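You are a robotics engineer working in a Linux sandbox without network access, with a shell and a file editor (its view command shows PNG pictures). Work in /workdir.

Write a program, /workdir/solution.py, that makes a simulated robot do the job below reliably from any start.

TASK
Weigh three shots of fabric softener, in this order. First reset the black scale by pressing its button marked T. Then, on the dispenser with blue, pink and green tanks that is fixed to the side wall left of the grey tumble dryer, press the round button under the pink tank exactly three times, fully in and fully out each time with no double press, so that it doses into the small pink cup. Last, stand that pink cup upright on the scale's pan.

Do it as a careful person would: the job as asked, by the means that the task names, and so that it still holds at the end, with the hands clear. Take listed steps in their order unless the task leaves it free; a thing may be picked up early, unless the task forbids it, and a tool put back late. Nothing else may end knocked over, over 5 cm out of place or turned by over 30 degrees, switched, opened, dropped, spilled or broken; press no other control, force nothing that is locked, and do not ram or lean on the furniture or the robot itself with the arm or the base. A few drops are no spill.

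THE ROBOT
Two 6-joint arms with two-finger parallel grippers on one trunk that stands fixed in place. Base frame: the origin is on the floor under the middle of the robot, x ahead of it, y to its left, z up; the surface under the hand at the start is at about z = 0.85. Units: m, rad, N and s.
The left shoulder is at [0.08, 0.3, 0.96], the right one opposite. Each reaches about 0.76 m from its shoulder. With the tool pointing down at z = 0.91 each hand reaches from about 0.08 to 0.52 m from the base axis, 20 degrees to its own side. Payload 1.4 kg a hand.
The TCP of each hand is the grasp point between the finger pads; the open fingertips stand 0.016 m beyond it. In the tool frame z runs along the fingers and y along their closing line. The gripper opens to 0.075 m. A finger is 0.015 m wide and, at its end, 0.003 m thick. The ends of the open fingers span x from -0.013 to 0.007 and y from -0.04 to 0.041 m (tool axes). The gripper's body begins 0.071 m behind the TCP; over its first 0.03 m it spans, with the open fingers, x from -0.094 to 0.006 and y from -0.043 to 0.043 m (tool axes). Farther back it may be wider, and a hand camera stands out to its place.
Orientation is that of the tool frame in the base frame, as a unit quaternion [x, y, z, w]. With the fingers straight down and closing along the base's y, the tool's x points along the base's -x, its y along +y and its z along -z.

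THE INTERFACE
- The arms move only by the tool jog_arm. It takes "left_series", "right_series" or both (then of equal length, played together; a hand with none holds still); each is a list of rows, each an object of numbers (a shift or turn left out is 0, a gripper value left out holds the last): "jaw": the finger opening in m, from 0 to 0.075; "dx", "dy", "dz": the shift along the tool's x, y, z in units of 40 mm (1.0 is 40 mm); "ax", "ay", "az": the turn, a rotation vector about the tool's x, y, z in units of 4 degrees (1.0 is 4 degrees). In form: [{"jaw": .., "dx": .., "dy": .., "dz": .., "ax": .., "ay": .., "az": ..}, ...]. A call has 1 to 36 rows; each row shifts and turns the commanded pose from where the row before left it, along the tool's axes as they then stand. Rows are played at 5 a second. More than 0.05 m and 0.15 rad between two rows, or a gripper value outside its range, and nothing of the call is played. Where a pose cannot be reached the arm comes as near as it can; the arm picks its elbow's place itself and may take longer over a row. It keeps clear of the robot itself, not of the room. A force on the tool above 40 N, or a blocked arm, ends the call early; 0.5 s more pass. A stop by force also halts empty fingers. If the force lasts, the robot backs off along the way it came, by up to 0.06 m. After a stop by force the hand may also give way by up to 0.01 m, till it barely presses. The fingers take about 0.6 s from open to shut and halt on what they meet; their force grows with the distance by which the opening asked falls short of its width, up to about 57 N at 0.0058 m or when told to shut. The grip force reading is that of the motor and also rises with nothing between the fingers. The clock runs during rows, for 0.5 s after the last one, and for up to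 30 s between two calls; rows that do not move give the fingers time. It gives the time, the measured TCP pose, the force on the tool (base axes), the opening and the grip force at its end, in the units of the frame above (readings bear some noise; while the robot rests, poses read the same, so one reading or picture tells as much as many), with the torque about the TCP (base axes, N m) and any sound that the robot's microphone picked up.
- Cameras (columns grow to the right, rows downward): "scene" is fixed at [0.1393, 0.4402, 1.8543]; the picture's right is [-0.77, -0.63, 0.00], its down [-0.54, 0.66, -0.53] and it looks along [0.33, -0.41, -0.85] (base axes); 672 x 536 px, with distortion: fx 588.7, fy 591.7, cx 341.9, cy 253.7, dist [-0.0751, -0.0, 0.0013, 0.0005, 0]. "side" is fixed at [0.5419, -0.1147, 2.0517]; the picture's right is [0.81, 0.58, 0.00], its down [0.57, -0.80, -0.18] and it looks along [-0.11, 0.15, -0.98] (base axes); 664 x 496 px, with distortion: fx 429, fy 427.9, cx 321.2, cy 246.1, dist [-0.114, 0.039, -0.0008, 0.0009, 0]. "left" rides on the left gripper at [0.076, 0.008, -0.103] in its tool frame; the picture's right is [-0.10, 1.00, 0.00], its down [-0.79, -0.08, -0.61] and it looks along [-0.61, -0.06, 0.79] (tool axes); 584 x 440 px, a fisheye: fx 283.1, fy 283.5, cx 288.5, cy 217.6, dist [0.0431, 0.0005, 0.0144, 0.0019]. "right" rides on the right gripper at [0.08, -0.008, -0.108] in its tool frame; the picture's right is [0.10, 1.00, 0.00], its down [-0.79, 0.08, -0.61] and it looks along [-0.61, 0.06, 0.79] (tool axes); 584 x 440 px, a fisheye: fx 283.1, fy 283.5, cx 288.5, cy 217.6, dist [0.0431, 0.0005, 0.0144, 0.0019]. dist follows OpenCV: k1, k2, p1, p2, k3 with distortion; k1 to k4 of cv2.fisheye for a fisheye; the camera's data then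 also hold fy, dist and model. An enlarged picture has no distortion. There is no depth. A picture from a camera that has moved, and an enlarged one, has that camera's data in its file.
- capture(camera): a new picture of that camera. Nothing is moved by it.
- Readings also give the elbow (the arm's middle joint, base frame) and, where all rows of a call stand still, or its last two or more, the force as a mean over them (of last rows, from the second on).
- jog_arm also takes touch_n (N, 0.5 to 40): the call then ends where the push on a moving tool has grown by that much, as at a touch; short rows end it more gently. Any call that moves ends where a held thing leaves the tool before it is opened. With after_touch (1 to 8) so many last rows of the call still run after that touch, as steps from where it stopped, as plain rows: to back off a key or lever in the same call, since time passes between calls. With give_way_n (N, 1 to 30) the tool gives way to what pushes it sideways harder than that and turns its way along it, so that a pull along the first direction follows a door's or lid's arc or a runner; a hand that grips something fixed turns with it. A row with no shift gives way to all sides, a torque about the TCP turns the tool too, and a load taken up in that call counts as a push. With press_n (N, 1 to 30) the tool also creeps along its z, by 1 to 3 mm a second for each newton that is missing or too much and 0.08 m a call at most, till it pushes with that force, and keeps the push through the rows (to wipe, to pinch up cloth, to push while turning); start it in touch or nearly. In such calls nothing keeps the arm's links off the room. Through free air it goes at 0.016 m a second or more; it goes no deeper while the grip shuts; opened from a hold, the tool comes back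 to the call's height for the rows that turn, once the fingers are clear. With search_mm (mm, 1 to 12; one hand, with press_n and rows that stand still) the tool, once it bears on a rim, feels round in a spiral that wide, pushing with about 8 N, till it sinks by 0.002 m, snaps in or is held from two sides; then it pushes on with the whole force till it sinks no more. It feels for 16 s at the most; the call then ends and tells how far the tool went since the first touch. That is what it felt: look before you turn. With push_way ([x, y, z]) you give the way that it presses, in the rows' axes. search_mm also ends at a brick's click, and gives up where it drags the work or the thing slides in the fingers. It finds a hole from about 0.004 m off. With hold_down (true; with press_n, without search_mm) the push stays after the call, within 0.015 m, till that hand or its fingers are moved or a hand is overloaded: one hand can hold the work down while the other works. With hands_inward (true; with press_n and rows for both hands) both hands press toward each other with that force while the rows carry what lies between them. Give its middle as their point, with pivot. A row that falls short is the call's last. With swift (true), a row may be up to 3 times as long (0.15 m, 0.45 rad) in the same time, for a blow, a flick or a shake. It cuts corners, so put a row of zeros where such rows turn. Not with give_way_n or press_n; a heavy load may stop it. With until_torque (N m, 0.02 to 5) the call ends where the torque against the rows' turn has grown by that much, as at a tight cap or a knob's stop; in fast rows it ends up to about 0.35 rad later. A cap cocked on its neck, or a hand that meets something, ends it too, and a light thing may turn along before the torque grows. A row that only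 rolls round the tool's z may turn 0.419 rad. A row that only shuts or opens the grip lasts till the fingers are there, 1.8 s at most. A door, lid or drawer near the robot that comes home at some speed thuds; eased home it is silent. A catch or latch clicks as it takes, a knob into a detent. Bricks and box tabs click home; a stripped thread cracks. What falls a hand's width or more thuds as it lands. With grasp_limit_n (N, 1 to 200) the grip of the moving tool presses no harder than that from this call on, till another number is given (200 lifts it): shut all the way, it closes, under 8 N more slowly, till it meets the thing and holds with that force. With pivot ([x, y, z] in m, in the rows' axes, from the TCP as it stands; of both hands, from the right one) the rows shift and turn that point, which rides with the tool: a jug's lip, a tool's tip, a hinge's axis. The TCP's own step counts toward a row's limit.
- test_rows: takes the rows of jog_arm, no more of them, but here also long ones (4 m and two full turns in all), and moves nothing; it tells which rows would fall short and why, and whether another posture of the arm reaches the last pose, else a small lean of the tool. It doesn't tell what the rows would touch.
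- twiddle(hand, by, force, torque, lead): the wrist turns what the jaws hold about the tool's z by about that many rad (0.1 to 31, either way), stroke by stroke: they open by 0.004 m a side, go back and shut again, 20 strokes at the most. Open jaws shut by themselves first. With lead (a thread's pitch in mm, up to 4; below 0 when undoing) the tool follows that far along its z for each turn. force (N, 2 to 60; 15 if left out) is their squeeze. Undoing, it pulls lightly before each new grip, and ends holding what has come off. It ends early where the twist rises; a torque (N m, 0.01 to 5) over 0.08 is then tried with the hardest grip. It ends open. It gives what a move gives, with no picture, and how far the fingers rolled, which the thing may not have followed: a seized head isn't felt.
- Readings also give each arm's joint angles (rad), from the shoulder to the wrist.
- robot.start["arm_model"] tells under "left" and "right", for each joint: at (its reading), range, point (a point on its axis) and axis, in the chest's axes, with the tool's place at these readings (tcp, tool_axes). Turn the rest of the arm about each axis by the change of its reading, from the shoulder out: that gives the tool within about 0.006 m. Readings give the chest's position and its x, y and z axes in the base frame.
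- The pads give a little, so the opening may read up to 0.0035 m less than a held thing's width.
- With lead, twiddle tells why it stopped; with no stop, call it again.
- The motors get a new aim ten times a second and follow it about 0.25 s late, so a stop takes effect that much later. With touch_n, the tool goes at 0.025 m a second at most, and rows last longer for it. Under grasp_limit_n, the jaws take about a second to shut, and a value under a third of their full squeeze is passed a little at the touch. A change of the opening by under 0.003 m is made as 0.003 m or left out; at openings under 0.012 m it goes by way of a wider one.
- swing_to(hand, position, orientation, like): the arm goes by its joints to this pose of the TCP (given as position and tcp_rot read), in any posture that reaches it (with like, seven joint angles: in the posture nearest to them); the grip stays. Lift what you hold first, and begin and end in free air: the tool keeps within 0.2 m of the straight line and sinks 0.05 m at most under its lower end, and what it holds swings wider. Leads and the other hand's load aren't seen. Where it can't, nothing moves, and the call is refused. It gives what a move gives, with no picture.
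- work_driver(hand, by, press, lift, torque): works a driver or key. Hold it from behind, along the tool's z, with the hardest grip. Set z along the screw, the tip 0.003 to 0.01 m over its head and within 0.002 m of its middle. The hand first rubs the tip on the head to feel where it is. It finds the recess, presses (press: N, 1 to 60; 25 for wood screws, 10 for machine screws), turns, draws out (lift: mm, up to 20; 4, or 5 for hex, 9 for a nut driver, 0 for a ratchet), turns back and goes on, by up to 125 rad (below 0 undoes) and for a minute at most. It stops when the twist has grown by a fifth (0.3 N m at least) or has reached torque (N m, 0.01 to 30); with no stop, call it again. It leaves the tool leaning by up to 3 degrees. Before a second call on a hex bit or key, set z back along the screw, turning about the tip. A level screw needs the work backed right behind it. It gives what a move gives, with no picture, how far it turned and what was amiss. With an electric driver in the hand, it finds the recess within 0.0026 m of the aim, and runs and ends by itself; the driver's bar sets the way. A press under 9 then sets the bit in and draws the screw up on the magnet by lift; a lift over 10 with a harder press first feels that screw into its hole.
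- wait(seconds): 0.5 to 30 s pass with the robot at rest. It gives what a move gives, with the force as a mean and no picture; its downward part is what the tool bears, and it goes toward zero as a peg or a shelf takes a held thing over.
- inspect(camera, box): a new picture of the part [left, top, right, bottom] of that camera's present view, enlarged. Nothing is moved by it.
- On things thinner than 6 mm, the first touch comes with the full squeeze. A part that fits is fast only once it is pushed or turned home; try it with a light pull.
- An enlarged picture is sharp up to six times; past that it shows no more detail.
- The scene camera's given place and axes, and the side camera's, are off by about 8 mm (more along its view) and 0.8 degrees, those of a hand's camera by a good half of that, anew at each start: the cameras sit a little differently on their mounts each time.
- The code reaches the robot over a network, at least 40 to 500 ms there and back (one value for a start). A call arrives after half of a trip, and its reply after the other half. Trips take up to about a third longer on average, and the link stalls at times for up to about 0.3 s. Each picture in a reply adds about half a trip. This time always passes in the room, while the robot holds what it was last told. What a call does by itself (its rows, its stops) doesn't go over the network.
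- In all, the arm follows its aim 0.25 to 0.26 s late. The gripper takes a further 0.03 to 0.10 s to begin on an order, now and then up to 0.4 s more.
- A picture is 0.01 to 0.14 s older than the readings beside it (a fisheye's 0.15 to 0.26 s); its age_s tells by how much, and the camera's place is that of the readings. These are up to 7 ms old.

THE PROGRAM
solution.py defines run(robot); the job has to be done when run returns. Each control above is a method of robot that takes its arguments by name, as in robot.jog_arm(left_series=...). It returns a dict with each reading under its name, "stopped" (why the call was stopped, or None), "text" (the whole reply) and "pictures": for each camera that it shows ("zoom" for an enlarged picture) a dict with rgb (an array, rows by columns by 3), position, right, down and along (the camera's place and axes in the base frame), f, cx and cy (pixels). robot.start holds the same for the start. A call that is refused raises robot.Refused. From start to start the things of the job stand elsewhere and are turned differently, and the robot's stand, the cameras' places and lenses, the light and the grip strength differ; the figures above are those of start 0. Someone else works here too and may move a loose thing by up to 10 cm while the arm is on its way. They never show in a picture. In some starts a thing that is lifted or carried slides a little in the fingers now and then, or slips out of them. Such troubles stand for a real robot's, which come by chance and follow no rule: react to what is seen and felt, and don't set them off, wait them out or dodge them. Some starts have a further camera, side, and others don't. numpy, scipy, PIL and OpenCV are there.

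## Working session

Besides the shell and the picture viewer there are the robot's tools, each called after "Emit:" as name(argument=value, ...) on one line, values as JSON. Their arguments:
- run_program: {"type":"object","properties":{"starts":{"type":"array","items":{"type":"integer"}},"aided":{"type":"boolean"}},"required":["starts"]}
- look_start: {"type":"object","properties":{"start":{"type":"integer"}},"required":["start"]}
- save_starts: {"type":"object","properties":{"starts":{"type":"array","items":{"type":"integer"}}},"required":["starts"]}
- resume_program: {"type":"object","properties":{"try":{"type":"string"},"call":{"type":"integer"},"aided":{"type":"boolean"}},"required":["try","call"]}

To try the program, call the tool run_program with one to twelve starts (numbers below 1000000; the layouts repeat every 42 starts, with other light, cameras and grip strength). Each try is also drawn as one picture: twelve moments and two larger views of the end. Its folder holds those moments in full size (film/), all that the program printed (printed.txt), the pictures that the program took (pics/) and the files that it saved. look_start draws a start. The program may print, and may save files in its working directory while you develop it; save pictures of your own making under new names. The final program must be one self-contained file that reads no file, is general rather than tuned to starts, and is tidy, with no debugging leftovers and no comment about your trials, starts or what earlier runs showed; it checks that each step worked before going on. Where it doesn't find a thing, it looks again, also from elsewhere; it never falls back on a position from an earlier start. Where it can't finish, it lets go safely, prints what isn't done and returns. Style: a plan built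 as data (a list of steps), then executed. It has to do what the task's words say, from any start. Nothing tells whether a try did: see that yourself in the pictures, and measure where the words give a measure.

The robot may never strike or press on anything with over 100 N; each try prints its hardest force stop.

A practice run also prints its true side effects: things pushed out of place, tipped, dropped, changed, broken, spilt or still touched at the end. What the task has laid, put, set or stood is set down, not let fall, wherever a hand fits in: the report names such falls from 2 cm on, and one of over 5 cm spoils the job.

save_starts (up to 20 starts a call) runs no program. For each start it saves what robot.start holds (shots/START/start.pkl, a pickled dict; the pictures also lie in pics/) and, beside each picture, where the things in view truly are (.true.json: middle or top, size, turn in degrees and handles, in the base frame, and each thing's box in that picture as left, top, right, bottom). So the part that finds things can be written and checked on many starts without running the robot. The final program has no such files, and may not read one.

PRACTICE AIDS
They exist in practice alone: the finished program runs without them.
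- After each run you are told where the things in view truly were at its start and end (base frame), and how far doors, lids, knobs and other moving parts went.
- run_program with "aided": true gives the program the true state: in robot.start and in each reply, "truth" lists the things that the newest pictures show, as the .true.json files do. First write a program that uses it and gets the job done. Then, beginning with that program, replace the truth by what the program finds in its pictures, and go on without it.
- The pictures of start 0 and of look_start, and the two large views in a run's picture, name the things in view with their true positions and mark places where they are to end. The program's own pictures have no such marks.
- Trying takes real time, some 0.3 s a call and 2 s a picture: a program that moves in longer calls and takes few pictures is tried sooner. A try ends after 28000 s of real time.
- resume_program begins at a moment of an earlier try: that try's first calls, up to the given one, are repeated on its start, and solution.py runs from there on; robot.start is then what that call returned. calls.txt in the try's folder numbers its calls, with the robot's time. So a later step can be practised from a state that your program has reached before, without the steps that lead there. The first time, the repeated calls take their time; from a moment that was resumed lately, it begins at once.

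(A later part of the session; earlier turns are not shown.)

```bash
cd /workdir && ls && wc -l src/*.py && cat build.sh && cat src/p1.py
```

```text
base.py
build.sh
cam.py
dv.py
e1.py
e2.py
e3.py
e4.py
k1.py
kin.py
mont.py
my
ov.py
pics
redo.py
runs
sheet.py
shots
show.py
solution.py
src
start0
t1.py
t2.py
t3.py
v1.py
v2.py
v3.py
v4.py
   79 src/dev.py
  453 src/p1.py
  123 src/p2.py
  341 src/p3.py
  996 total
#!/bin/sh
cd /workdir
if [ "$1" = final ]; then cat src/p1.py src/p2.py src/p3.py > solution.py; else cat src/p1.py src/p2.py src/p3.py src/dev.py > solution.py; fi
python3 -c "import solution" && wc -l solution.py
"""Tare the scale, dose three shots of softener into the pink cup, stand the cup on the scale.

Things are found by fitting their shapes to the hand cameras' pictures. Neither arm reaches both
the dispenser and the scale, so the left hand stands the cup on the dryer for the right hand.
"""
from functools import partial

import cv2
import numpy as np
from scipy.optimize import least_squares
from scipy.spatial.transform import Rotation

UP = np.array([0.0, 0.0, 1.0])


class Trouble(Exception):
    """A step could not be done."""


# ---------------------------------------------------------------- geometry

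def unit(v):
    return v / (np.linalg.norm(v, axis=-1, keepdims=True) + 1e-12)


def flat(v):
    return np.asarray(v) * [1, 1, 0]


def bearing(v):
    return np.degrees(np.arctan2(v[..., 1], v[..., 0]))


def heading(degrees):
    a = np.radians(degrees)
    return np.stack([np.cos(a), np.sin(a), np.zeros_like(a)], -1)


def turn(rotvec):
    return Rotation.from_rotvec(rotvec).as_matrix()


def rotvec(matrix):
    return Rotation.from_matrix(matrix).as_rotvec()


def yawed(degrees):
    return turn(np.radians(degrees)[..., None] * UP)


def pointing(yaw, pitch):
    """Tool axes for fingers that point along yaw, pitch degrees downward, and close level."""
    z = heading(yaw) * np.cos(np.radians(pitch)) - UP * np.sin(np.radians(pitch))
    y = heading(yaw + 90)
    return np.column_stack([np.cross(y, z), y, z])


def grid(xs, ys, zs):
    return np.stack(np.meshgrid(xs, ys, zs), -1).reshape(-1, 3).astype(float)


class Pose:
    """A place t with axes R; calling it turns own coordinates into base coordinates."""

    def __init__(self, t, R):
        self.t, self.R = np.array(t, float), np.array(R, float)

    def __call__(self, points):
        return np.asarray(points) @ self.R.T + self.t

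    def local(self, points):
        return (points - self.t) @ self.R

    def moved(self, shift, spin=(0, 0, 0)):
        return Pose(self.t + shift, turn(spin) @ self.R)

    def lean(self):
        """The rotation vector that takes the vertical to this pose's z axis."""
        return np.cross(UP, self.R[:, 2])

    def levelled(self, pivot):
        back = turn(-self.lean())
        return Pose(pivot + back @ (self.t - pivot), back @ self.R)


# ---------------------------------------------------------------- pictures

class View:
    """One picture with its camera model and a mask of the pixels that show the room."""

    def __init__(self, picture, eye=None):
        u, _, vt = np.linalg.svd(np.array([picture[k] for k in ("right", "down", "along")]).T)
        self.camera = Pose(picture["position"] if eye is None else eye, u @ vt)
        self.eye = self.camera.t
        self.focal = np.array([picture["f"], picture.get("fy", picture["f"])])
        self.middle = np.array([picture["cx"], picture["cy"]])
        self.fisheye = picture.get("model") == "fisheye"
        self.dist = np.array(picture.get("dist", np.zeros(5)), float)
        rgb = cv2.GaussianBlur(picture["rgb"].astype(np.float32), (0, 0), 0.8)
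        self.clear = cv2.erode((rgb.max(2) > 6).astype(np.uint8), np.ones((5, 5)), borderValue=0)
        log = np.log(rgb[self.clear > 0] + 8)
        rgb[..., 1] *= np.exp(np.median(log @ PINK))
        self.rgb = rgb
        self.log = np.log(cv2.GaussianBlur(rgb, (0, 0), 1.0) + 8)

    def _pixels(self, q):
        if self.fisheye:
            r = np.hypot(q[..., 0], q[..., 1]) + 1e-12
            a = np.arctan2(r, q[..., 2])
            m = q[..., :2] * (a * np.polyval(np.r_[self.dist[::-1], 1], a * a) / r)[..., None]
        else:
            x, y = np.moveaxis(q[..., :2] / np.maximum(q[..., 2:], 1e-6), -1, 0)
            k1, k2, p1, p2, k3 = self.dist
            r2 = np.minimum(x * x + y * y, 2.0)
            gain = np.polyval([k3, k2, k1, 1], r2)
            m = np.stack([x * gain + 2 * p1 * x * y + p2 * (r2 + 2 * x * x),
                          y * gain + 2 * p2 * x * y + p1 * (r2 + 2 * y * y)], -1)
        return m * self.focal + self.middle

    def project(self, points):
        return self._pixels(self.camera.local(points))

    def rays(self, pixels):
        m = (pixels - self.middle) / self.focal
        for _ in range(20):
            r = np.linalg.norm(m, axis=-1, keepdims=True) + 1e-12
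            q = np.c_[m * np.sin(r) / r, np.cos(r)] if self.fisheye else np.c_[m, np.ones(len(m))]
            m = m + 0.7 * (pixels - self._pixels(q)) / self.focal
        return unit(q) @ self.camera.R.T

    def hide(self, points, margin=4):
        """Mask the convex body that has these corner points."""
        hull = self.project(trace(silhouette(points, self.eye), 0.004))
        hull = [np.clip(hull, -5000, 5000).astype(np.int32)]
        cv2.fillPoly(self.clear, hull, 0)
        cv2.polylines(self.clear, hull, True, 0, 2 * margin)

    def sample(self, image, pixels):
        """The image's values at an array of rows of pixels, and whether they show the room."""
        where = np.clip(pixels, -9, 9999).astype(np.float32)
        return (cv2.remap(image, where, None, cv2.INTER_LINEAR),
                cv2.remap(self.clear, where, None, cv2.INTER_NEAREST) > 0)


# ---------------------------------------------------------------- shapes

# Weights on red, green and blue.
LIGHT = np.array([1, 1, 1]) / 3
PINK = np.array([0.5, -1, 0.5])
BLUE = np.array([-0.5, 0, 0.5])


def trace(corners, step):
    """Points at even steps along a line through the corners."""
    corners = np.asarray(corners, float)
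    way = np.r_[0, np.cumsum(np.linalg.norm(np.diff(corners, axis=0), axis=1))]
    at = np.linspace(0, way[-1], max(3, int(way[-1] / step) + 1))
    return np.column_stack([np.interp(at, way, c) for c in corners.T])


def ring(half_x, half_y, radius, z):
    """A level closed outline: a rectangle with round corners, or a circle."""
    way = heading(np.arange(5, 366, 10.0))
    return np.sign(way) * [half_x - radius, half_y - radius, 0] + radius * way + z * UP


def silhouette(points, eye):
    """The closed line along which the convex body of these points is seen to end."""
    along = unit(points.mean(0) - eye)
    across = np.linalg.svd(along[None])[2][1:]
    rays = points - eye
    seen = rays @ across.T / np.maximum(rays @ along, 1e-3)[:, None]
    order = cv2.convexHull(seen.astype(np.float32), returnPoints=False)[:, 0]
    return points[np.r_[order, order[0]]]


def sides(corners, colour, step):
    """The edges of a flat patch, less its corners, as (line, inner point, colour)."""
    corners = np.asarray(corners, float)
    return [(trace([a + 0.15 * (b - a), b + 0.15 * (a - b)], step), corners.mean(0), colour)
            for a, b in zip(corners, np.roll(corners, -1, 0))]


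def painted(*patches):
    """Points and their values from (points, value) pairs; each pair weighs the same."""
    return (np.vstack([p for p, _ in patches]),
            np.vstack([np.tile(v, (len(p), 1)) for p, v in patches]),
            np.hstack([np.full(len(p), 1 / len(p)) for p, _ in patches]))


class Dispenser:
    """Origin on the face of the pink tank's button; x to the green tank, y into the wall."""
    name = "the dispenser"
    round = False
    roam = 0.024
    slack = [0.03, 0.03, 0.03, 0.05, 0.05, 0.15]
    CUP_PLACE = np.array([0.0, 0.021, -0.172])
    TRAY = grid([-0.133, 0.133], [-0.0365, 0.082], [-0.18, -0.172])
    TANKS = {-0.085: (0.05, 0.45), 0.0: (0.28, -0.07), 0.085: (-0.22, -0.06)}  # x: pink, blue
    anchor = np.array([0.0, 0.008, 0.085])
    channels = np.array([PINK, BLUE])
    paint = painted(
        *[(grid(x + np.array([-0.026, 0, 0.026]), 0.008, [0.045, 0.065, 0.088, 0.13, 0.15]), hue)
          for x, hue in TANKS.items()],
        (grid(np.linspace(-0.11, 0.11, 9), 0.006, [-0.025, 0.0, 0.026]), (0, -0.02)),
        (grid(np.linspace(-0.11, 0.11, 9), 0.006, 0.17), (0, -0.03)),
        (grid([-0.1, -0.085, -0.07, -0.015, 0, 0.015, 0.07, 0.085, 0.1], 0.008, 0.109), (0, 0)))

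    @staticmethod
    def cue(view):
        return view.log @ PINK

    def edges(self, eye):
        found = []
        for x, (pink, blue) in self.TANKS.items():
            hue = 1.5 * unit(pink * PINK + 2 * blue * BLUE)
            tank = [[x + a, 0.008, z] for a, z in
                    ((-0.034, 0.036), (0.034, 0.036), (0.034, 0.159), (-0.034, 0.159))]
            label = [[x + a, 0.008, z] for a, z in
                     ((-0.028, 0.099), (0.028, 0.099), (0.028, 0.119), (-0.028, 0.119))]
            bottom, green_side, top, blue_side = sides(tank, hue, 0.005)
            button = ring(0.019, 0.019, 0.019, 0)[:, [0, 2, 1]] + [x, 0, 0]
            found += [bottom, top] + sides(label, -hue, 0.005)
            found += [green_side] * int(eye[0] < x + 0.034) + [blue_side] * int(eye[0] > x - 0.034)
            found.append((trace(silhouette(np.vstack([button, button + [0, 0.005, 0]]), eye), 0.005),
                          button.mean(0), 3 * BLUE - LIGHT))
        return found


class Scale:
    """Origin in the middle of its top; x to the right of its display, y away from it."""
    name = "the scale"
    round = False
    roam = 0.12
    slack = [0.03, 0.03, 0.02, 0.05, 0.05, 0.15]
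    HALF = np.array([0.085, 0.11])
    HEIGHT = 0.018
    BUTTON = np.array([0.055, -0.085, 0.003])
    PAN = np.array([0.0, 0.018, 0.0])
    body = np.vstack([ring(*HALF, 0.02, -0.002), ring(*HALF, 0.02, -HEIGHT)])
    anchor = np.array([0.0, -0.085, 0.0])
    channels = np.array([LIGHT, 4 * PINK])
    paint = painted(
        (grid([-0.026, -0.02, 0.02, 0.026], [-0.093, -0.085, -0.077], 0), (1.1, -0.3)),
        (np.vstack([grid([-0.04, 0.04], [-0.093, -0.077], 0),
                    grid([-0.025, 0, 0.025], [-0.104, -0.064], 0)]), (0, 0)),
        (np.vstack([trace(ring(0.075, 0.1, 0.02, 0), 0.03), grid([-0.03, 0.03], [-0.02, 0.05], 0)]),
         (0, 0)),
        (trace(ring(0.108, 0.133, 0.04, -0.009), 0.03), (0.8, 0)))

    @staticmethod
    def cue(view):
        light = (view.log @ LIGHT).astype(np.float32)
        above = cv2.morphologyEx(light, cv2.MORPH_TOPHAT, np.ones((45, 45)))
        return np.minimum(above / 4, -3 * (view.log @ PINK))

    def edges(self, eye):
        display = [[-0.03, -0.098, 0], [0.03, -0.098, 0], [0.03, -0.072, 0], [-0.03, -0.072, 0]]
        outline = (trace(silhouette(self.body, eye), 0.007), np.zeros(3), -LIGHT)
        return [outline] + sides(display, LIGHT, 0.003)


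class Cup:
    """Origin in the middle of its foot."""
    name = "the pink cup"
    round = True
    roam = 0.12
    slack = [0.02, 0.02, 0.008, 0.04, 0.04, 0.001]
    HEIGHT = 0.06
    body = np.vstack([ring(0.024, 0.024, 0.024, 0), ring(0.029, 0.029, 0.029, HEIGHT)])
    anchor = UP * HEIGHT / 2
    channels = np.array([PINK])
    paint = painted(
        (grid([-0.022, -0.01, 0.01, 0.022], 0, [0.012, 0.025, 0.04, 0.054]), 0.22),
        (grid([-0.04, -0.032, 0.032, 0.04], 0, [0.012, 0.025, 0.04, 0.054]), 0))

    def edges(self, eye):
        return [(trace(silhouette(self.body, eye), 0.003), self.anchor, [2 * PINK, -0.4 * LIGHT])]


class Fingers:
    """The gripper at one opening, in the tool frame."""
    TIP = np.array([0.005, 0.0, 0.016])
    # One finger's corners: tip, knee and shoulder on its outer side, then three on its inner side.
    CORNERS = np.array([[0.0084, 0.0019, 0.0140], [0.0085, 0.0067, -0.0138], [0.0080, 0.0236, -0.0540],
                        [0.0054, 0.0005, 0.0165], [-0.0052, 0.0002, 0.0154], [-0.0325, 0.0005, -0.0192]])
    ROOT = grid([0.009, -0.085], [0.0, 0.026], -0.066)
    BODY = grid([0.009, -0.094], [-0.044, 0.044], [-0.064, -0.14])

    def __init__(self, gap):
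        self.pair = [(np.vstack([self.CORNERS, self.ROOT]) + [0, gap / 2, 0]) * [1, side, 1]
                     for side in (1, -1)]

    def solids(self):
        return [self.BODY] + [f[part] for f in self.pair for part in ([0, 1, 3, 4, 5], np.r_[1, 2, 5:10])]

    def edges(self, eye):
        return [(trace([f[a] + 0.1 * (f[b] - f[a]), f[b] + 0.1 * (f[a] - f[b])], 0.002),
                 f[[0, 1, 3, 4] if a in (0, 3) else [1, 2, 5]].mean(0), -LIGHT)
                for f in self.pair for a, b in ((0, 1), (1, 2), (3, 4), (4, 5))]


DISPENSER, SCALE, CUP = Dispenser(), Scale(), Cup()


# ---------------------------------------------------------------- finding shapes

def likeness(view, shape, places, axes):
    """For each of these poses, how well the picture's colours agree with the shape's (1 at best)."""
    points, wanted, weight = shape.paint
    if shape.round:
        axes = yawed(bearing(places - view.eye) - 90)
    seen, clear = view.sample(view.log, view.project(points @ axes.transpose(0, 2, 1) + places[:, None]))
    w = (clear * weight / weight.sum())[..., None]
    share = w.sum(1, keepdims=True) + 1e-9
    a, b = seen @ shape.channels.T, wanted
    if shape.round:
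        a = np.clip(a, 0, 0.4)
    else:
        a, b = (v - (w * v).sum(1, keepdims=True) / share for v in (a, b))
    ab, aa, bb = ((w * v).sum((1, 2)) for v in (a * b, a * a, b * b))
    return 2 * ab / (aa + bb + 1e-9) * np.minimum(1, share[:, 0, 0] / 0.4)


def guesses_around(pose, shape):
    """Rows of x, y, z and yaw that cover where the shape may have been moved to from this pose."""
    span = np.arange(-shape.roam, shape.roam + 1e-6, 0.006 if shape.round else 0.012)
    places = pose.t + grid(span, span, 0)
    yaws = bearing(pose.R[:, 0]) + np.array([0] if shape.round else [-30, -15, 0, 15, 30])
    return np.vstack([np.c_[places, np.full(len(places), yaw)] for yaw in yaws])


def guesses_from_blobs(view, shape):
    """Places and yaws that would put the shape's anchor on a blob of its colour."""
    cue, spots = shape.cue(view) * view.clear, []
    for level in (0.08, 0.16):
        _, _, stats, middles = cv2.connectedComponentsWithStats((cue > level).astype(np.uint8))
        largest = 1 + np.argsort(-stats[1:, cv2.CC_STAT_AREA])[:14]
        spots += list(middles[largest])
    anchors = view.eye + (view.rays(np.reshape(spots, (-1, 2)))[:, None]
                          * np.geomspace(0.13, 2.4, 26)[:, None]).reshape(-1, 3)
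    anchors = anchors[(anchors[:, 2] > 0.6) & (anchors[:, 2] < 1.6)
                      & (np.linalg.norm(flat(anchors), axis=1) < 1.2)]
    return np.vstack([np.c_[anchors - yawed(yaw) @ shape.anchor, np.full(len(anchors), yaw)]
                      for yaw in np.arange(0.0, 360, 15)])


def search(view, shape, guesses):
    """The pose with the best likeness, found from the guesses by shrinking random steps."""
    def ranked(rows):
        return rows[np.argsort(-likeness(view, shape, rows[:, :3], yawed(rows[:, 3])))]

    chance = np.random.default_rng(0)
    for size, keep in ((1, 40), (0.8, 30), (0.6, 20), (0.4, 12), (0.3, 8), (0.2, 5), (0.1, 3)):
        best = ranked(guesses)[:keep]
        near = np.repeat(best, 40, 0)
        noise = size * chance.normal(size=(len(near), 5))
        anchor = near[:, :3] + yawed(near[:, 3]) @ shape.anchor
        anchor += 0.006 * noise[:, :3] + 0.05 * noise[:, 4:] * (anchor - view.eye)
        yaw = near[:, 3] + 10 * noise[:, 3]
        tried = np.c_[anchor - yawed(yaw) @ shape.anchor, yaw]
        if shape.round:
            tried[:, 2] = near[:, 2]
        guesses = np.vstack([best, tried])
    best = ranked(guesses)[0]
    return Pose(best[:3], yawed(best[3]))


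def match_edges(view, shape, pose, reach):
    """Seek each visible edge point of the shape across its line, within reach pixels."""
    points, pixels, normals, colours = [], [], [], []
    for line, inner, colour in shape.edges(pose.local(view.eye)):
        at = view.project(pose(line))
        normal = unit(np.gradient(at, axis=0))[:, ::-1] * [1, -1]
        inward = view.project(pose(line + 0.02 * (inner - line))) - at
        points.append(line)
        pixels.append(at)
        normals.append(normal * np.sign((normal * inward).sum(1, keepdims=True)))
        colours.append(np.broadcast_to(colour, (len(line), 2, 3)))
    points, pixels, normals, colours = map(np.vstack, (points, pixels, normals, colours))
    steps = np.arange(-reach - 1, reach + 1.1, 0.5)
    rgb, clear = view.sample(view.rgb, pixels[:, None] + steps[:, None] * normals[:, None])
    rise = ((rgb[:, 4:] - rgb[:, :-4]) @ colours.transpose(0, 2, 1)).max(2) * (clear[:, 4:] & clear[:, :-4])
    steps = steps[2:-2]
    peak = (rise * np.exp(-0.5 * (steps / reach) ** 2)).argmax(1)
    lobe = np.maximum(rise, 0) ** 3 * (np.abs(steps - steps[peak, None]) <= 1.5)
    offset = lobe @ steps / (lobe.sum(1) + 1e-9)
    strength = rise[np.arange(len(rise)), peak]
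    shown = clear[:, clear.shape[1] // 2]
    return points[shown], (pixels + offset[:, None] * normals)[shown], normals[shown], strength[shown]


def fit(view, shape, start, slack, level=True):
    """Fit the shape's edges to the picture. slack: how far each of three shifts and three turns
    may plausibly go. Gives the pose and the share of visible edge points that agree with it."""
    x, agree = np.zeros(6), 0.0
    rest = np.r_[0, 0, 0, -start.lean() * level]
    stiffness = np.diag(4 / np.square(slack))
    for reach in (10, 10, 6, 4, 3, 3):
        points, found, normals, strength = match_edges(view, shape, start.moved(x[:3], x[3:]), reach)
        if len(points) < 25:
            return start, 0.0

        def misses(x):
            return ((view.project(start.moved(x[:3], x[3:])(points)) - found) * normals).sum(1)

        for _ in range(4):
            miss = misses(x)
            slope = np.column_stack([misses(x + e) - miss for e in 1e-5 * np.eye(6)]) / 1e-5
            weight = np.clip(strength / 20, 0, 1) ** 2 / (1 + (4 * miss / reach) ** 2)
            x = x - np.linalg.solve(slope.T * weight @ slope + stiffness,
                                    slope.T * weight @ miss + stiffness @ (x - rest))
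        agree = np.mean((np.abs(misses(x)) < 1.3) & (strength > 6))
    return start.moved(x[:3], x[3:]), agree


def locate(view, shape, expected=()):
    """The shape's pose as the picture shows it, or None. It is sought around the expected poses,
    or anywhere if there are none."""
    guesses = [guesses_around(pose, shape) for pose in expected] or [guesses_from_blobs(view, shape)]
    best, best_mark = None, 0.0
    for start in list(expected) + [search(view, shape, rows) for rows in guesses if len(rows)]:
        pose, agree = fit(view, shape, start, shape.slack)
        like = likeness(view, shape, pose.t[None], pose.R[None])[0]
        if agree > 0.4 and like > 0.5 and agree + like > best_mark:
            best, best_mark = pose, agree + like
    return best


def top_view(view, scale, xs, ys):
    """Colours of the plane that the scale stands on, at these points of the scale's frame."""
    points = scale(np.stack([xs, ys, np.full(xs.shape, -Scale.HEIGHT)], -1))
    log, clear = view.sample(view.log, view.project(points))
    return log, clear & ((np.abs(xs) > Scale.HALF[0] + 0.025) | (np.abs(ys) > Scale.HALF[1] + 0.02))


def front_edge(view, scale):
    """The front edge of the top that the scale stands on, as a pose in the scale's frame:
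    origin on the edge, x along it to the right, y inward. None if no edge shows."""
    along, out = np.meshgrid(np.arange(-0.04, 0.3, 0.005), np.arange(0.1, 0.34, 0.002))
    marks, yaws = [], np.arange(-40, 40.1, 1.5)
    for yaw in yaws:
        xs, ys, _ = np.moveaxis(along[..., None] * heading(yaw) - out[..., None] * heading(yaw + 90), -1, 0)
        log, clear = top_view(view, scale, xs, ys)
        both = clear[4:] & clear[:-4]
        step = np.minimum(np.linalg.norm(log[4:] - log[:-4], axis=2), 0.6)
        marks.append((step * both).sum(1) / np.maximum(both.sum(1), 20))
    marks = np.array(marks)
    if marks.max() < 0.3:
        return None
    best = marks.max(1).argmax()
    nearest = np.argmax(marks[best] > 0.5 * marks.max())
    return Pose(-out[nearest + 3, 0] * heading(yaws[best] + 90) - Scale.HEIGHT * UP, yawed(yaws[best]))
```

```bash
cd /workdir && cat src/p2.py && cat src/dev.py
```

```text
# ---------------------------------------------------------------- arms

OPEN = 0.075
GRIP_FORCE = 12


class Arm:
    """One arm with its gripper and camera. tool is the pose read, aim the pose commanded."""

    def __init__(self, robot, side):
        self.robot, self.side = robot, side
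        self.model = {key: np.array(value, float) for key, value in robot.start["arm_model"][side].items()}
        self.chest = Pose(robot.start["chest position"], np.transpose(robot.start["chest axes"]))
        self.base = flat(self.chest(self.model["point"][0]))
        self._read(robot.start)
        self.aim = self.tool
        self.mount = self.tool.local(np.array(robot.start["pictures"][side]["position"]))
        self.held = None  # the held cup's pose in the tool frame

    def _read(self, reply):
        self.tool = Pose(reply[self.side + "_position"],
                         Rotation.from_quat(reply[self.side + "_tcp_rot"]).as_matrix())
        self.gap = reply[self.side + "_finger_gap"]

    def azimuth(self, point):
        return float(bearing(point - self.base))

    def around(self, azimuth, radius, height, pitch, twist=0):
        """A tool pose given in cylinder coordinates about the arm's first joint."""
        return Pose(self.base + radius * heading(azimuth) + height * UP, pointing(azimuth + twist, pitch))

    def _tool_at(self, angles):
        tcp, axes = self.model["tcp"], self.model["tool_axes"].T
        spins = turn(unit(self.model["axis"]) * (angles - self.model["at"])[:, None])
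        for spin, point in zip(spins[::-1], self.model["point"][::-1]):
            tcp, axes = point + spin @ (tcp - point), spin @ axes
        return Pose(self.chest(tcp), self.chest.R @ axes)

    def reaches(self, *poses):
        """Whether the arm gets to all these poses with something to spare at each joint."""
        low, high = self.model["range"].T
        free = high - low > 0.5
        angles = self.model["at"].copy()
        for pose in poses:
            def error(x):
                angles[free] = x
                at = self._tool_at(angles)
                return np.r_[at.t - pose.t, 0.2 * rotvec(at.R @ pose.R.T)]

            bounds = low[free] + 0.07, high[free] - 0.07
            found = least_squares(error, np.clip(angles[free], *bounds), bounds=bounds, max_nfev=40)
            if np.linalg.norm(found.fun) > 0.001:
                return False
        return True

    def _play(self, rows, **options):
        """Play rows; gives whether a click was heard."""
        reply = self.robot.jog_arm(**{self.side + "_series": rows}, **options)
        self._read(reply)
        cut_short = reply["stopped"] or "short by" in reply["text"]
        if cut_short:
            self.aim = self.tool
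        if self.held is not None and not 0.04 < self.gap < 0.07:
            self.held = None
            raise Trouble("the cup left the " + self.side + " hand")
        if cut_short:
            raise Trouble(f"the {self.side} arm stopped: {reply['stopped'] or 'out of reach'}")
        return "click" in reply["text"]

    def command(self, aim, pace=0.03, rest=0):
        """Lead the aim along a straight line, pace metres a row, then rest for so many rows."""
        shift, spin = aim.t - self.aim.t, rotvec(self.aim.R.T @ aim.R)
        count = int(max(1, np.ceil(np.linalg.norm(shift) / pace), np.ceil(np.linalg.norm(spin) / 0.11)))
        rows = []
        for k in range(count):
            axes = self.aim.R @ turn(spin * k / count)
            values = np.r_[shift @ axes / 0.04, np.degrees(spin) / 4] / count
            rows.append(dict(zip(("dx", "dy", "dz", "ax", "ay", "az"), values.tolist())))
        rows += [{}] * rest
        self.aim = aim
        return any([self._play(rows[k:k + 36]) for k in range(0, len(rows), 36)])

    def go(self, pose, pace=0.03):
        self.command(pose, pace, rest=1)

    def settle(self, pose, pace=0.02, within=0.002):
        """Go to a pose, and make up for the joints' sag and friction by the readings."""
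        for _ in range(4):
            self.go(Pose(self.aim.t + pose.t - self.tool.t, pose.R), pace)
            if np.linalg.norm(pose.t - self.tool.t) < within:
                break
        if np.linalg.norm(pose.t - self.tool.t) > 0.012:
            raise Trouble(f"the {self.side} hand does not get where it should")

    def jaws(self, gap):
        if abs(gap - self.gap) > 0.003:
            self._play([{"jaw": gap}], grasp_limit_n=GRIP_FORCE)

    def _picture(self):
        picture = self.robot.capture(camera=self.side)["pictures"][self.side]
        return View(picture, self.tool(self.mount))

    def look(self, with_cup=False):
        """A picture from the hand, less the gripper and what it holds."""
        view = self._picture()
        for solid in Fingers(self.gap).solids():
            view.hide(self.tool(solid))
        if self.held is not None and not with_cup:
            view.hide(self.tool(self.held(CUP.body)), 10)
        return view

    def calibrate(self):
        """Tell where the camera sits from how it sees the open fingers; gives whether that worked."""
        self.jaws(OPEN)
        view, slack = self._picture(), [0.01] * 3 + [0.0005] * 3
        starts = [Pose(self.tool(shift), self.tool.R) for shift in grid([-0.007, 0, 0.007], [-0.005, 0, 0.005], 0)]
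        pose, agree = max((fit(view, Fingers(self.gap), start, slack, level=False) for start in starts),
                          key=lambda found: found[1])
        if agree > 0.75:
            self.mount = pose.local(view.eye)
        return agree > 0.75


# ================= practice-only logging =================
import pickle, traceback, builtins
_TR = []
def print(*a):
    line = " ".join(map(str, a)); _TR.append(line)
    if not line.startswith(("  ", "==")): builtins.print(line)
np.set_printoptions(precision=4, suppress=True, linewidth=200)
_LOG = {"views": [], "fits": [], "calls": []}
_S = {"truth": None, "step": "", "tool": {}, "n": 0}
_vi, _vh, _loc, _fit, _fe = View.__init__, View.hide, locate, fit, front_edge
def _init(self, picture, eye=None):
    _vi(self, picture, eye)
    self.rec = dict(picture=picture, eye=eye, hides=[], truth=_S["truth"], step=_S["step"], reply=_S.get("last"), cam=_S.get("cam"), n=_S["n"])
    self.idx = len(_LOG["views"]); _LOG["views"].append(self.rec)
def _hide(self, points, margin=4):
    self.rec["hides"].append((points, margin)); _vh(self, points, margin)
View.__init__, View.hide = _init, _hide
_TRUE = {"the scale": ("powder scale", "centre", 0.009), "the dispenser": ("softener dispenser button", "handles", 0), "the pink cup": ("softener cup", "centre", -0.03)}
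def _true(name):
    if name not in _TRUE: return None
    n, k, dz = _TRUE[name]
    for t in _S["truth"] or []:
        if t["name"] == n: return np.array(t[k], float).reshape(-1)[:3] + dz * UP
def fit(view, shape, start, slack, level=True):
    pose, agree = _fit(view, shape, start, slack, level)
    name = getattr(shape, "name", "fingers")
    like = likeness(view, shape, pose.t[None], pose.R[None])[0] if name != "fingers" else 0
    _LOG["fits"].append((view.idx, name, (start.t, start.R), slack, level, (pose.t, pose.R), agree, like))
    tr = _true(name)
    if name != "fingers": print(f"      fit v{view.idx} {name} agree {agree:.2f} like {like:.2f} t {pose.t} lean {np.degrees(pose.lean()[:2]).round(1)} yaw {bearing(pose.R[:,1]):.1f} moved {((pose.t-start.t)*1000).round(0)} err {None if tr is None else ((pose.t-tr)*1000).round(0)}")
    return pose, agree
def locate(view, shape, expected=()):
    pose = _loc(view, shape, expected)
    _LOG.setdefault("locs", []).append((view.idx, shape.name, [(p.t, p.R) for p in expected], pose and (pose.t, pose.R)))
    if pose is None: print("      NOT FOUND", shape.name, view.idx)
    return pose
def front_edge(view, scale):
    e = _fe(view, scale)
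    _LOG.setdefault("edges", []).append((view.idx, (scale.t, scale.R), e and (e.t, e.R)))
    print("      edge", e and (e.t, bearing(e.R[:, 0])))
    return e
_cal = Arm.calibrate
def _calib(self):
    m = self.mount; ok = _cal(self); print("      calib", self.side, ok, max(f[6] for f in _LOG["fits"][-9:]), ((self.mount - m) * 1000).round(1)); return ok
Arm.calibrate = _calib
_play0 = Arm._play
def _play(self, rows, **kw):
    try: return _play0(self, rows, **kw)
    finally:
        r = _S["last"]
        ex = [l for l in r["text"].split("\n") if not l.startswith(("clock", "left_", "right_", "chest", "right joints", "left joints"))]
        now = [(t["name"][:8], t["now"]) for t in r.get("truth") or [] if "button" in t["name"] and abs(t.get("now", 0)) > 0.0002]
        print(f"  {_S['n']} t{r['clock']} {self.side[0]} n{len(rows)} p {self.tool.t} lag {((self.aim.t-self.tool.t)*1000).round(1)} rot {np.degrees(rotvec(self.tool.R.T@self.aim.R)).round(1)} f {r[self.side+'_wrist_force']} gap {self.gap}", now or "", ex or "")
Arm._play = _play
class _Robot:
    def __init__(self, robot): self._r = robot; self.start = robot.start; self.Refused = robot.Refused; _S["last"] = {k: v for k, v in robot.start.items() if k != "pictures"}
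    def __getattr__(self, name):
        def call(**kw):
            r = getattr(self._r, name)(**kw); _S["n"] += 1
            if "truth" in r: _S["truth"] = r["truth"]
            if "left_position" in r: _S["last"] = r
            _S["cam"] = kw.get("camera")
            _LOG["calls"].append((name, _S["step"], kw, {k: v for k, v in r.items() if k != "pictures"}))
            return r
        return call
def _wrap(what, step):
    def go(*a, **k):
        _S["step"] = what; print("==", what)
        try: return step(*a, **k)
        except Trouble as t: print("!! trouble:", t); raise
    return go
PLAN = [(p[0], _wrap(p[0], p[1])) + tuple(p[2:]) for p in PLAN]
_run = run
def run(robot):
    try: _run(_Robot(robot))
    except Exception: print(traceback.format_exc())
    finally: pickle.dump(_LOG, open("dev.pkl", "wb")); open("trace.txt", "w").write("\n".join(_TR) + "\n")
```

```bash
cd /workdir && cat src/p3.py
```

```text
# ---------------------------------------------------------------- the job

GRIP_HEIGHT = 0.038  # of the grasp point over the cup's foot
HOVER = 0.025        # of the cup's foot over a surface that it is carried across


def upright(place):
    return Pose(place, np.eye(3))


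def holding(point, place, axes):
    """The tool pose with these axes that brings a point of the tool frame to a place."""
    return Pose(place - axes @ point, axes)


def first_reached(arm, routes, what):
    for route in routes:
        if arm.reaches(*route):
            return route
    raise Trouble(f"the {arm.side} arm does not reach {what}")


class Job:
    def __init__(self, robot):
        self.robot = robot
        self.left, self.right = Arm(robot, "left"), Arm(robot, "right")
        self.at = {}        # where each shape was seen last
        self.edge = None    # the dryer's front edge
        self.spot = None    # where the cup changes hands

    # ---- looking

    def see(self, arm, shape, view=None):
        """Look from the hand and note the shape's pose; gives the pose as the picture has it, or None."""
        view = view or arm.look()
        if shape is CUP:
            self.hide_tray(view)
        pose = locate(view, shape, [self.at[shape]] if shape in self.at else [])
        if pose is not None:
            self.at[shape] = (upright(pose(CUP.anchor) - CUP.anchor) if shape is CUP
                              else pose.levelled(arm.tool.t))
        return pose

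    def hide_tray(self, view):
        dispenser = self.at[DISPENSER]
        if dispenser.local(view.eye)[2] < Dispenser.CUP_PLACE[2] and self.over_tray(self.at[CUP].t):
            view.hide(dispenser(Dispenser.TRAY), 8)

    def over_tray(self, point):
        x, y, _ = self.at[DISPENSER].local(point)
        return abs(x) < Dispenser.TRAY[:, 0].max() and y > Dispenser.TRAY[:, 1].min()

    def see_from_afar(self, shape):
        for camera in sorted({"scene", "side"} & set(self.robot.start["pictures"])):
            view = View(self.robot.capture(camera=camera)["pictures"][camera])
            pose = locate(view, shape, [self.at[shape]] if shape in self.at else [])
            if pose is not None:
                self.at[shape] = pose.levelled(pose.t)
                return True
        return False

    def seek(self, arm, shape, lookouts):
        """Look from each of these poses in turn, and then through the fixed cameras."""
        for pose in filter(arm.reaches, lookouts):
            arm.go(pose)
            if self.see(arm, shape):
                return
        if not self.see_from_afar(shape):
            raise Trouble(shape.name + " is not to be seen")

    def close_in(self, arm, shape, route):
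        """Go through the poses that route gives for the shape's place, looking at each. Where the
        shape is gone or has been moved, back out and begin anew."""
        for _ in range(4):
            passed = []
            while len(passed) < len(poses := route(self.at[shape])):
                before = self.at[shape]
                arm.settle(poses[len(passed)], within=0.002 if passed else 0.01)
                passed.append(poses[len(passed)])
                seen = self.see(arm, shape)
                if not seen or np.linalg.norm(self.at[shape].t - before.t) > (0.015 if passed[1:] else 0.03):
                    break
            else:
                return
            for pose in passed[-2::-1]:
                arm.go(pose, 0.02)
            if not seen:
                first = passed[0]
                self.seek(arm, shape, [first.moved(0.05 * UP + first.R @ [0, aside, -back]) for aside, back in
                                       ((0, 0.06), (0.05, 0.1), (-0.05, 0.1))])
        raise Trouble(shape.name + " does not show where it is expected")

    def survey(self, arm, shape, lookouts):
        """Leave the start pose inward and upward, calibrate the camera and find the shape."""
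        azimuth = arm.azimuth(arm.tool.t)
        arm.go(Pose(arm.base + 0.19 * heading(azimuth) + (arm.tool.t[2] + 0.04) * UP, arm.tool.R))
        lookouts = [arm.around(*place) for place in lookouts]
        for pose in lookouts:
            arm.go(pose)
            if arm.calibrate():
                break
        arm.jaws(0)
        self.seek(arm, shape, lookouts)

    # ---- buttons

    @staticmethod
    def push(arm, button, way, beyond, most):
        """Push the shut fingertips on a button till it clicks, then home, and let it out again.
        The aim goes no more than most past the tool. Gives whether the button clicked."""
        start, clicked = arm.aim, False
        while not clicked and (arm.aim.t - arm.tool.t) @ way < most:
            to_go = button - arm.tool(Fingers.TIP)
            if to_go @ way < -0.025:
                break
            aside = (to_go - (to_go @ way) * way) * (to_go @ way > 0.006)
            clicked = arm.command(arm.aim.moved(0.004 * way + 0.5 * aside))
        if clicked:
            arm.command(arm.aim.moved(beyond * way), 0.004, rest=1)
        arm.go(start.moved(-0.01 * way), 0.01)
        return clicked

    def tare(self):
        arm = self.right

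        def route(scale):
            button = scale(Scale.BUTTON)
            yaw = arm.azimuth(button)
            return first_reached(arm, ([holding(Fingers.TIP, button + shift, pointing(yaw, pitch))
                                        for shift in (0.1 * UP - 0.03 * heading(yaw), 0.025 * UP, 0.01 * heading(yaw))]
                                       for pitch in (68, 62, 56, 50, 44)), "the T button")[:2]

        for _ in range(3):
            self.close_in(arm, SCALE, route)
            if self.push(arm, self.at[SCALE](Scale.BUTTON), -UP, 0.007, 0.028):
                arm.go(route(self.at[SCALE])[0])
                return
        raise Trouble("the T button does not click")

    def button_route(self, dispenser):
        way = dispenser.R[:, 1]
        return first_reached(self.left, (
            [holding(Fingers.TIP, dispenser.t + depth * way + height * UP, pointing(bearing(way) - skew, pitch))
             for depth, height, pitch in ((-0.11, 0.07, 15), (-0.025, 0, 5), (0.03, 0, 5))]
            for skew in (5, 12, 20, 28)), "the dispenser's button")[:2]

    def face_dispenser(self):
        self.close_in(self.left, DISPENSER, lambda dispenser: self.button_route(dispenser)[:1])

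    def cup_under_spout(self):
        """Look from where both the cup and the dispenser show."""
        arm = self.left
        self.at.setdefault(CUP, upright(self.at[DISPENSER](Dispenser.CUP_PLACE)))
        self.close_in(arm, CUP, lambda cup: self.tray_route(cup)[:1])
        return np.linalg.norm(self.at[DISPENSER].local(self.at[CUP].t)[:2] - Dispenser.CUP_PLACE[:2]) < 0.014

    def dose(self):
        arm = self.left
        for _ in range(3):
            if self.cup_under_spout():
                break
            self.put_cup_under_spout()
        else:
            raise Trouble("the cup does not stand under the pink tank")
        arm.jaws(0)
        self.close_in(arm, DISPENSER, lambda dispenser: self.button_route(dispenser)[1:])
        dispenser = self.at[DISPENSER]
        if not self.push(arm, dispenser.t, dispenser.R[:, 1], 0.012, 0.04):
            raise Trouble("the dispenser's button does not click")

    # ---- the cup

    @staticmethod
    def grasp_route(cup, yaw, pitch):
        """A pose to look from, one just short of the cup, and the one to grip it in."""
        point, axes = cup.t + GRIP_HEIGHT * UP, pointing(yaw, pitch)
        lookout = Pose(point - 0.1 * axes[:, 2] + 0.06 * UP, pointing(yaw, pitch + 15))
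        return [lookout, Pose(point - 0.065 * axes[:, 2], axes), Pose(point, axes)]

    def tray_route(self, cup):
        inward = bearing(self.at[DISPENSER].R[:, 1])
        return first_reached(self.left, (self.grasp_route(cup, inward - skew, 6) for skew in (8, 15, 22)),
                             "the cup on the tray")

    def dryer_route(self, cup):
        arm, pan = self.right, self.at[SCALE](Scale.PAN)
        for pitch in (42, 38, 34):
            if arm.reaches(Pose(pan + 0.06 * UP, pointing(arm.azimuth(pan), pitch))):
                break
        return self.grasp_route(cup, arm.azimuth(cup.t), pitch)

    def pick_up(self, arm, route, lift):
        for _ in range(3):
            arm.jaws(OPEN)
            self.close_in(arm, CUP, route)
            lookout, short, grip = route(self.at[CUP])
            if np.linalg.norm(grip.t - arm.tool.t) > 0.003:
                arm.settle(grip)
            arm.jaws(0)
            if 0.045 < arm.gap < 0.066:
                arm.held = Pose(-GRIP_HEIGHT * UP @ arm.tool.R, arm.tool.R.T)
                arm.settle(Pose(arm.tool.t + lift * UP, grip.R), 0.01, within=0.004)
                return
            arm.jaws(OPEN)
            arm.go(short, 0.015)
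        raise Trouble("the fingers do not close on the cup")

    @staticmethod
    def check_hold(arm):
        """See how the cup sits in the fingers now."""
        pose, agree = fit(arm.look(with_cup=True), CUP, Pose(arm.tool(arm.held.t), arm.tool.R @ arm.held.R),
                          [0.008, 0.008, 0.008, 0.1, 0.1, 0.001], level=False)
        if agree > 0.5:
            arm.held = Pose(arm.tool.local(pose.t), arm.tool.R.T @ pose.R)

    def set_down(self, arm, place):
        """Lower the cup till the surface bears it, let go and draw the fingers back."""
        heights = [arm.tool.t[2]]
        while True:
            to_go = place - arm.tool(arm.held.t)
            arm.command(arm.aim.moved(-0.004 * UP + 0.5 * flat(to_go) * (to_go[2] < -0.012)))
            heights.append(arm.tool.t[2])
            if heights[-3:][0] - heights[-1] < 0.002 and arm.tool.t[2] - arm.aim.t[2] > 0.012:
                break
            if to_go[2] > 0.03:
                arm.go(arm.aim.moved(0.07 * UP))
                raise Trouble("nothing bears the cup")
        self.at[CUP], arm.held = upright(arm.tool(arm.held.t)), None
        arm.command(arm.aim.moved(0.006 * UP))
        self.let_go(arm)

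    @staticmethod
    def let_go(arm):
        arm.jaws(OPEN)
        arm.go(arm.aim.moved(-0.08 * arm.aim.R[:, 2] + 0.01 * UP), 0.015)

    def put_cup_under_spout(self):
        arm = self.left
        self.pick_up(arm, self.tray_route, 0.012)
        place = self.at[DISPENSER](Dispenser.CUP_PLACE)
        arm.settle(holding(arm.held.t, place + 0.012 * UP, self.tray_route(upright(place))[-1].R), 0.01)
        self.set_down(arm, place)

    def spot_route(self, spot):
        """The left hand's way to a spot on the dryer; its low camera stays before the edge."""
        yaw = self.left.azimuth(spot)
        return [Pose(spot + (GRIP_HEIGHT + height) * UP + ahead * heading(yaw), pointing(yaw, 6))
                for ahead, height in ((-0.12, 0.06), (0, HOVER), (0.012, 0))]

    def choose_spot(self):
        """Find a bare spot near the dryer's front edge that both hands reach."""
        arm = self.right
        for radius, height, pitch in ((0.33, 1.08, 68), (0.27, 1.12, 60), (0.38, 1.05, 72)):
            arm.go(arm.around(arm.azimuth(self.at[SCALE].t), radius, height, pitch))
            view = arm.look()
            seen = self.see(arm, SCALE, view)
            edge = seen and front_edge(view, seen)
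            if not edge:
                continue
            scale = self.at[SCALE]
            for along in (0.21, 0.19, 0.17, 0.23, 0.15, 0.25, 0.27, -0.15, -0.17):
                local = edge([along, 0.058, 0])
                xs, ys, _ = np.moveaxis(local + grid(*[np.linspace(-0.035, 0.035, 9)] * 2, 0)[None], -1, 0)
                log, clear = top_view(view, seen, xs, ys)
                if (clear.all() and np.ptp(log[0], axis=0).max() < 0.5
                        and self.left.reaches(*self.spot_route(scale(local)))):
                    self.spot = scale(local)
                    arm.go(arm.around(self.left.azimuth(self.spot), 0.28, 1.12, 45))
                    return
        raise Trouble("no bare spot for the cup shows on the dryer")

    def cup_to_dryer(self):
        arm = self.left
        self.pick_up(arm, self.tray_route, 0.012)
        arm.go(arm.aim.moved(-0.12 * unit(flat(arm.aim.R[:, 2]))), 0.015)
        before, over, _ = self.spot_route(self.spot)
        arm.go(before, 0.025)
        self.check_hold(arm)
        arm.settle(holding(arm.held.t, self.spot + HOVER * UP, over.R), within=0.004)
        self.set_down(arm, self.spot)
        arm.go(before)
        arm.go(arm.around(-20, 0.28, 1.08, 30))

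    def pan_route(self, scale):
        arm = self.right
        pitch = np.degrees(np.arcsin(-arm.aim.R[2, 2]))
        yaw = arm.azimuth(scale(Scale.PAN))
        return first_reached(arm, (
            [holding(arm.held.t, scale(Scale.PAN) + (ahead - short) * heading(yaw) + height * UP, pointing(yaw, pitch))
             for ahead, height in ((-0.05, 0.05), (0, HOVER), (0.008, HOVER))]
            for short in (0, 0.012, 0.024, 0.036)), "the pan")[:2]

    def cup_to_pan(self):
        arm = self.right
        self.pick_up(arm, self.dryer_route, Scale.HEIGHT + HOVER)
        self.close_in(arm, SCALE, self.pan_route)
        self.check_hold(arm)
        over = self.pan_route(self.at[SCALE])[-1]
        arm.settle(over, within=0.004)
        self.set_down(arm, over(arm.held.t) - HOVER * UP)

    def cup_on_pan(self):
        arm = self.right
        self.close_in(arm, CUP, lambda cup: self.dryer_route(cup)[:1])
        self.seek(arm, SCALE, [arm.aim])
        off = self.at[SCALE].local(self.at[CUP].t) - Scale.PAN
        if not np.all(np.abs(off) < [0.046, 0.044, 0.012]):
            raise Trouble("the cup does not stand on the pan")

    def hands_clear(self):
        arm = self.right
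        arm.go(arm.around(arm.azimuth(arm.tool.t), 0.3, 1.1, 50))


PLAN = [
    ("find the scale", partial(lambda job: job.survey(job.right, SCALE, [(0, 0.3, 1.1, 42), (-20, 0.25, 1.18, 35), (20, 0.3, 1.08, 55)]))),
    ("reset the scale", Job.tare),
    ("find the dispenser", lambda job: job.survey(job.left, DISPENSER, [(-12, 0.25, 1.18, 18), (-35, 0.25, 1.1, 25), (5, 0.19, 1.2, 30)])),
    ("face the dispenser", Job.face_dispenser),
    ("dose the first shot", Job.dose),
    ("dose the second shot", Job.dose),
    ("dose the third shot", Job.dose),
    ("choose a spot on the dryer", Job.choose_spot),
    ("stand the cup on the dryer", Job.cup_to_dryer),
    ("stand the cup on the pan", Job.cup_to_pan),
    ("check the cup", Job.cup_on_pan),
    ("take the hands clear", Job.hands_clear),
]


def run(robot):
    job = Job(robot)
    for number, (what, step) in enumerate(PLAN):
        try:
            step(job)
        except (Trouble, robot.Refused) as trouble:
            print(f"Stopped: {trouble}. Not done: " + "; ".join(name for name, _ in PLAN[number:]))
            return
    print("Done.")
```

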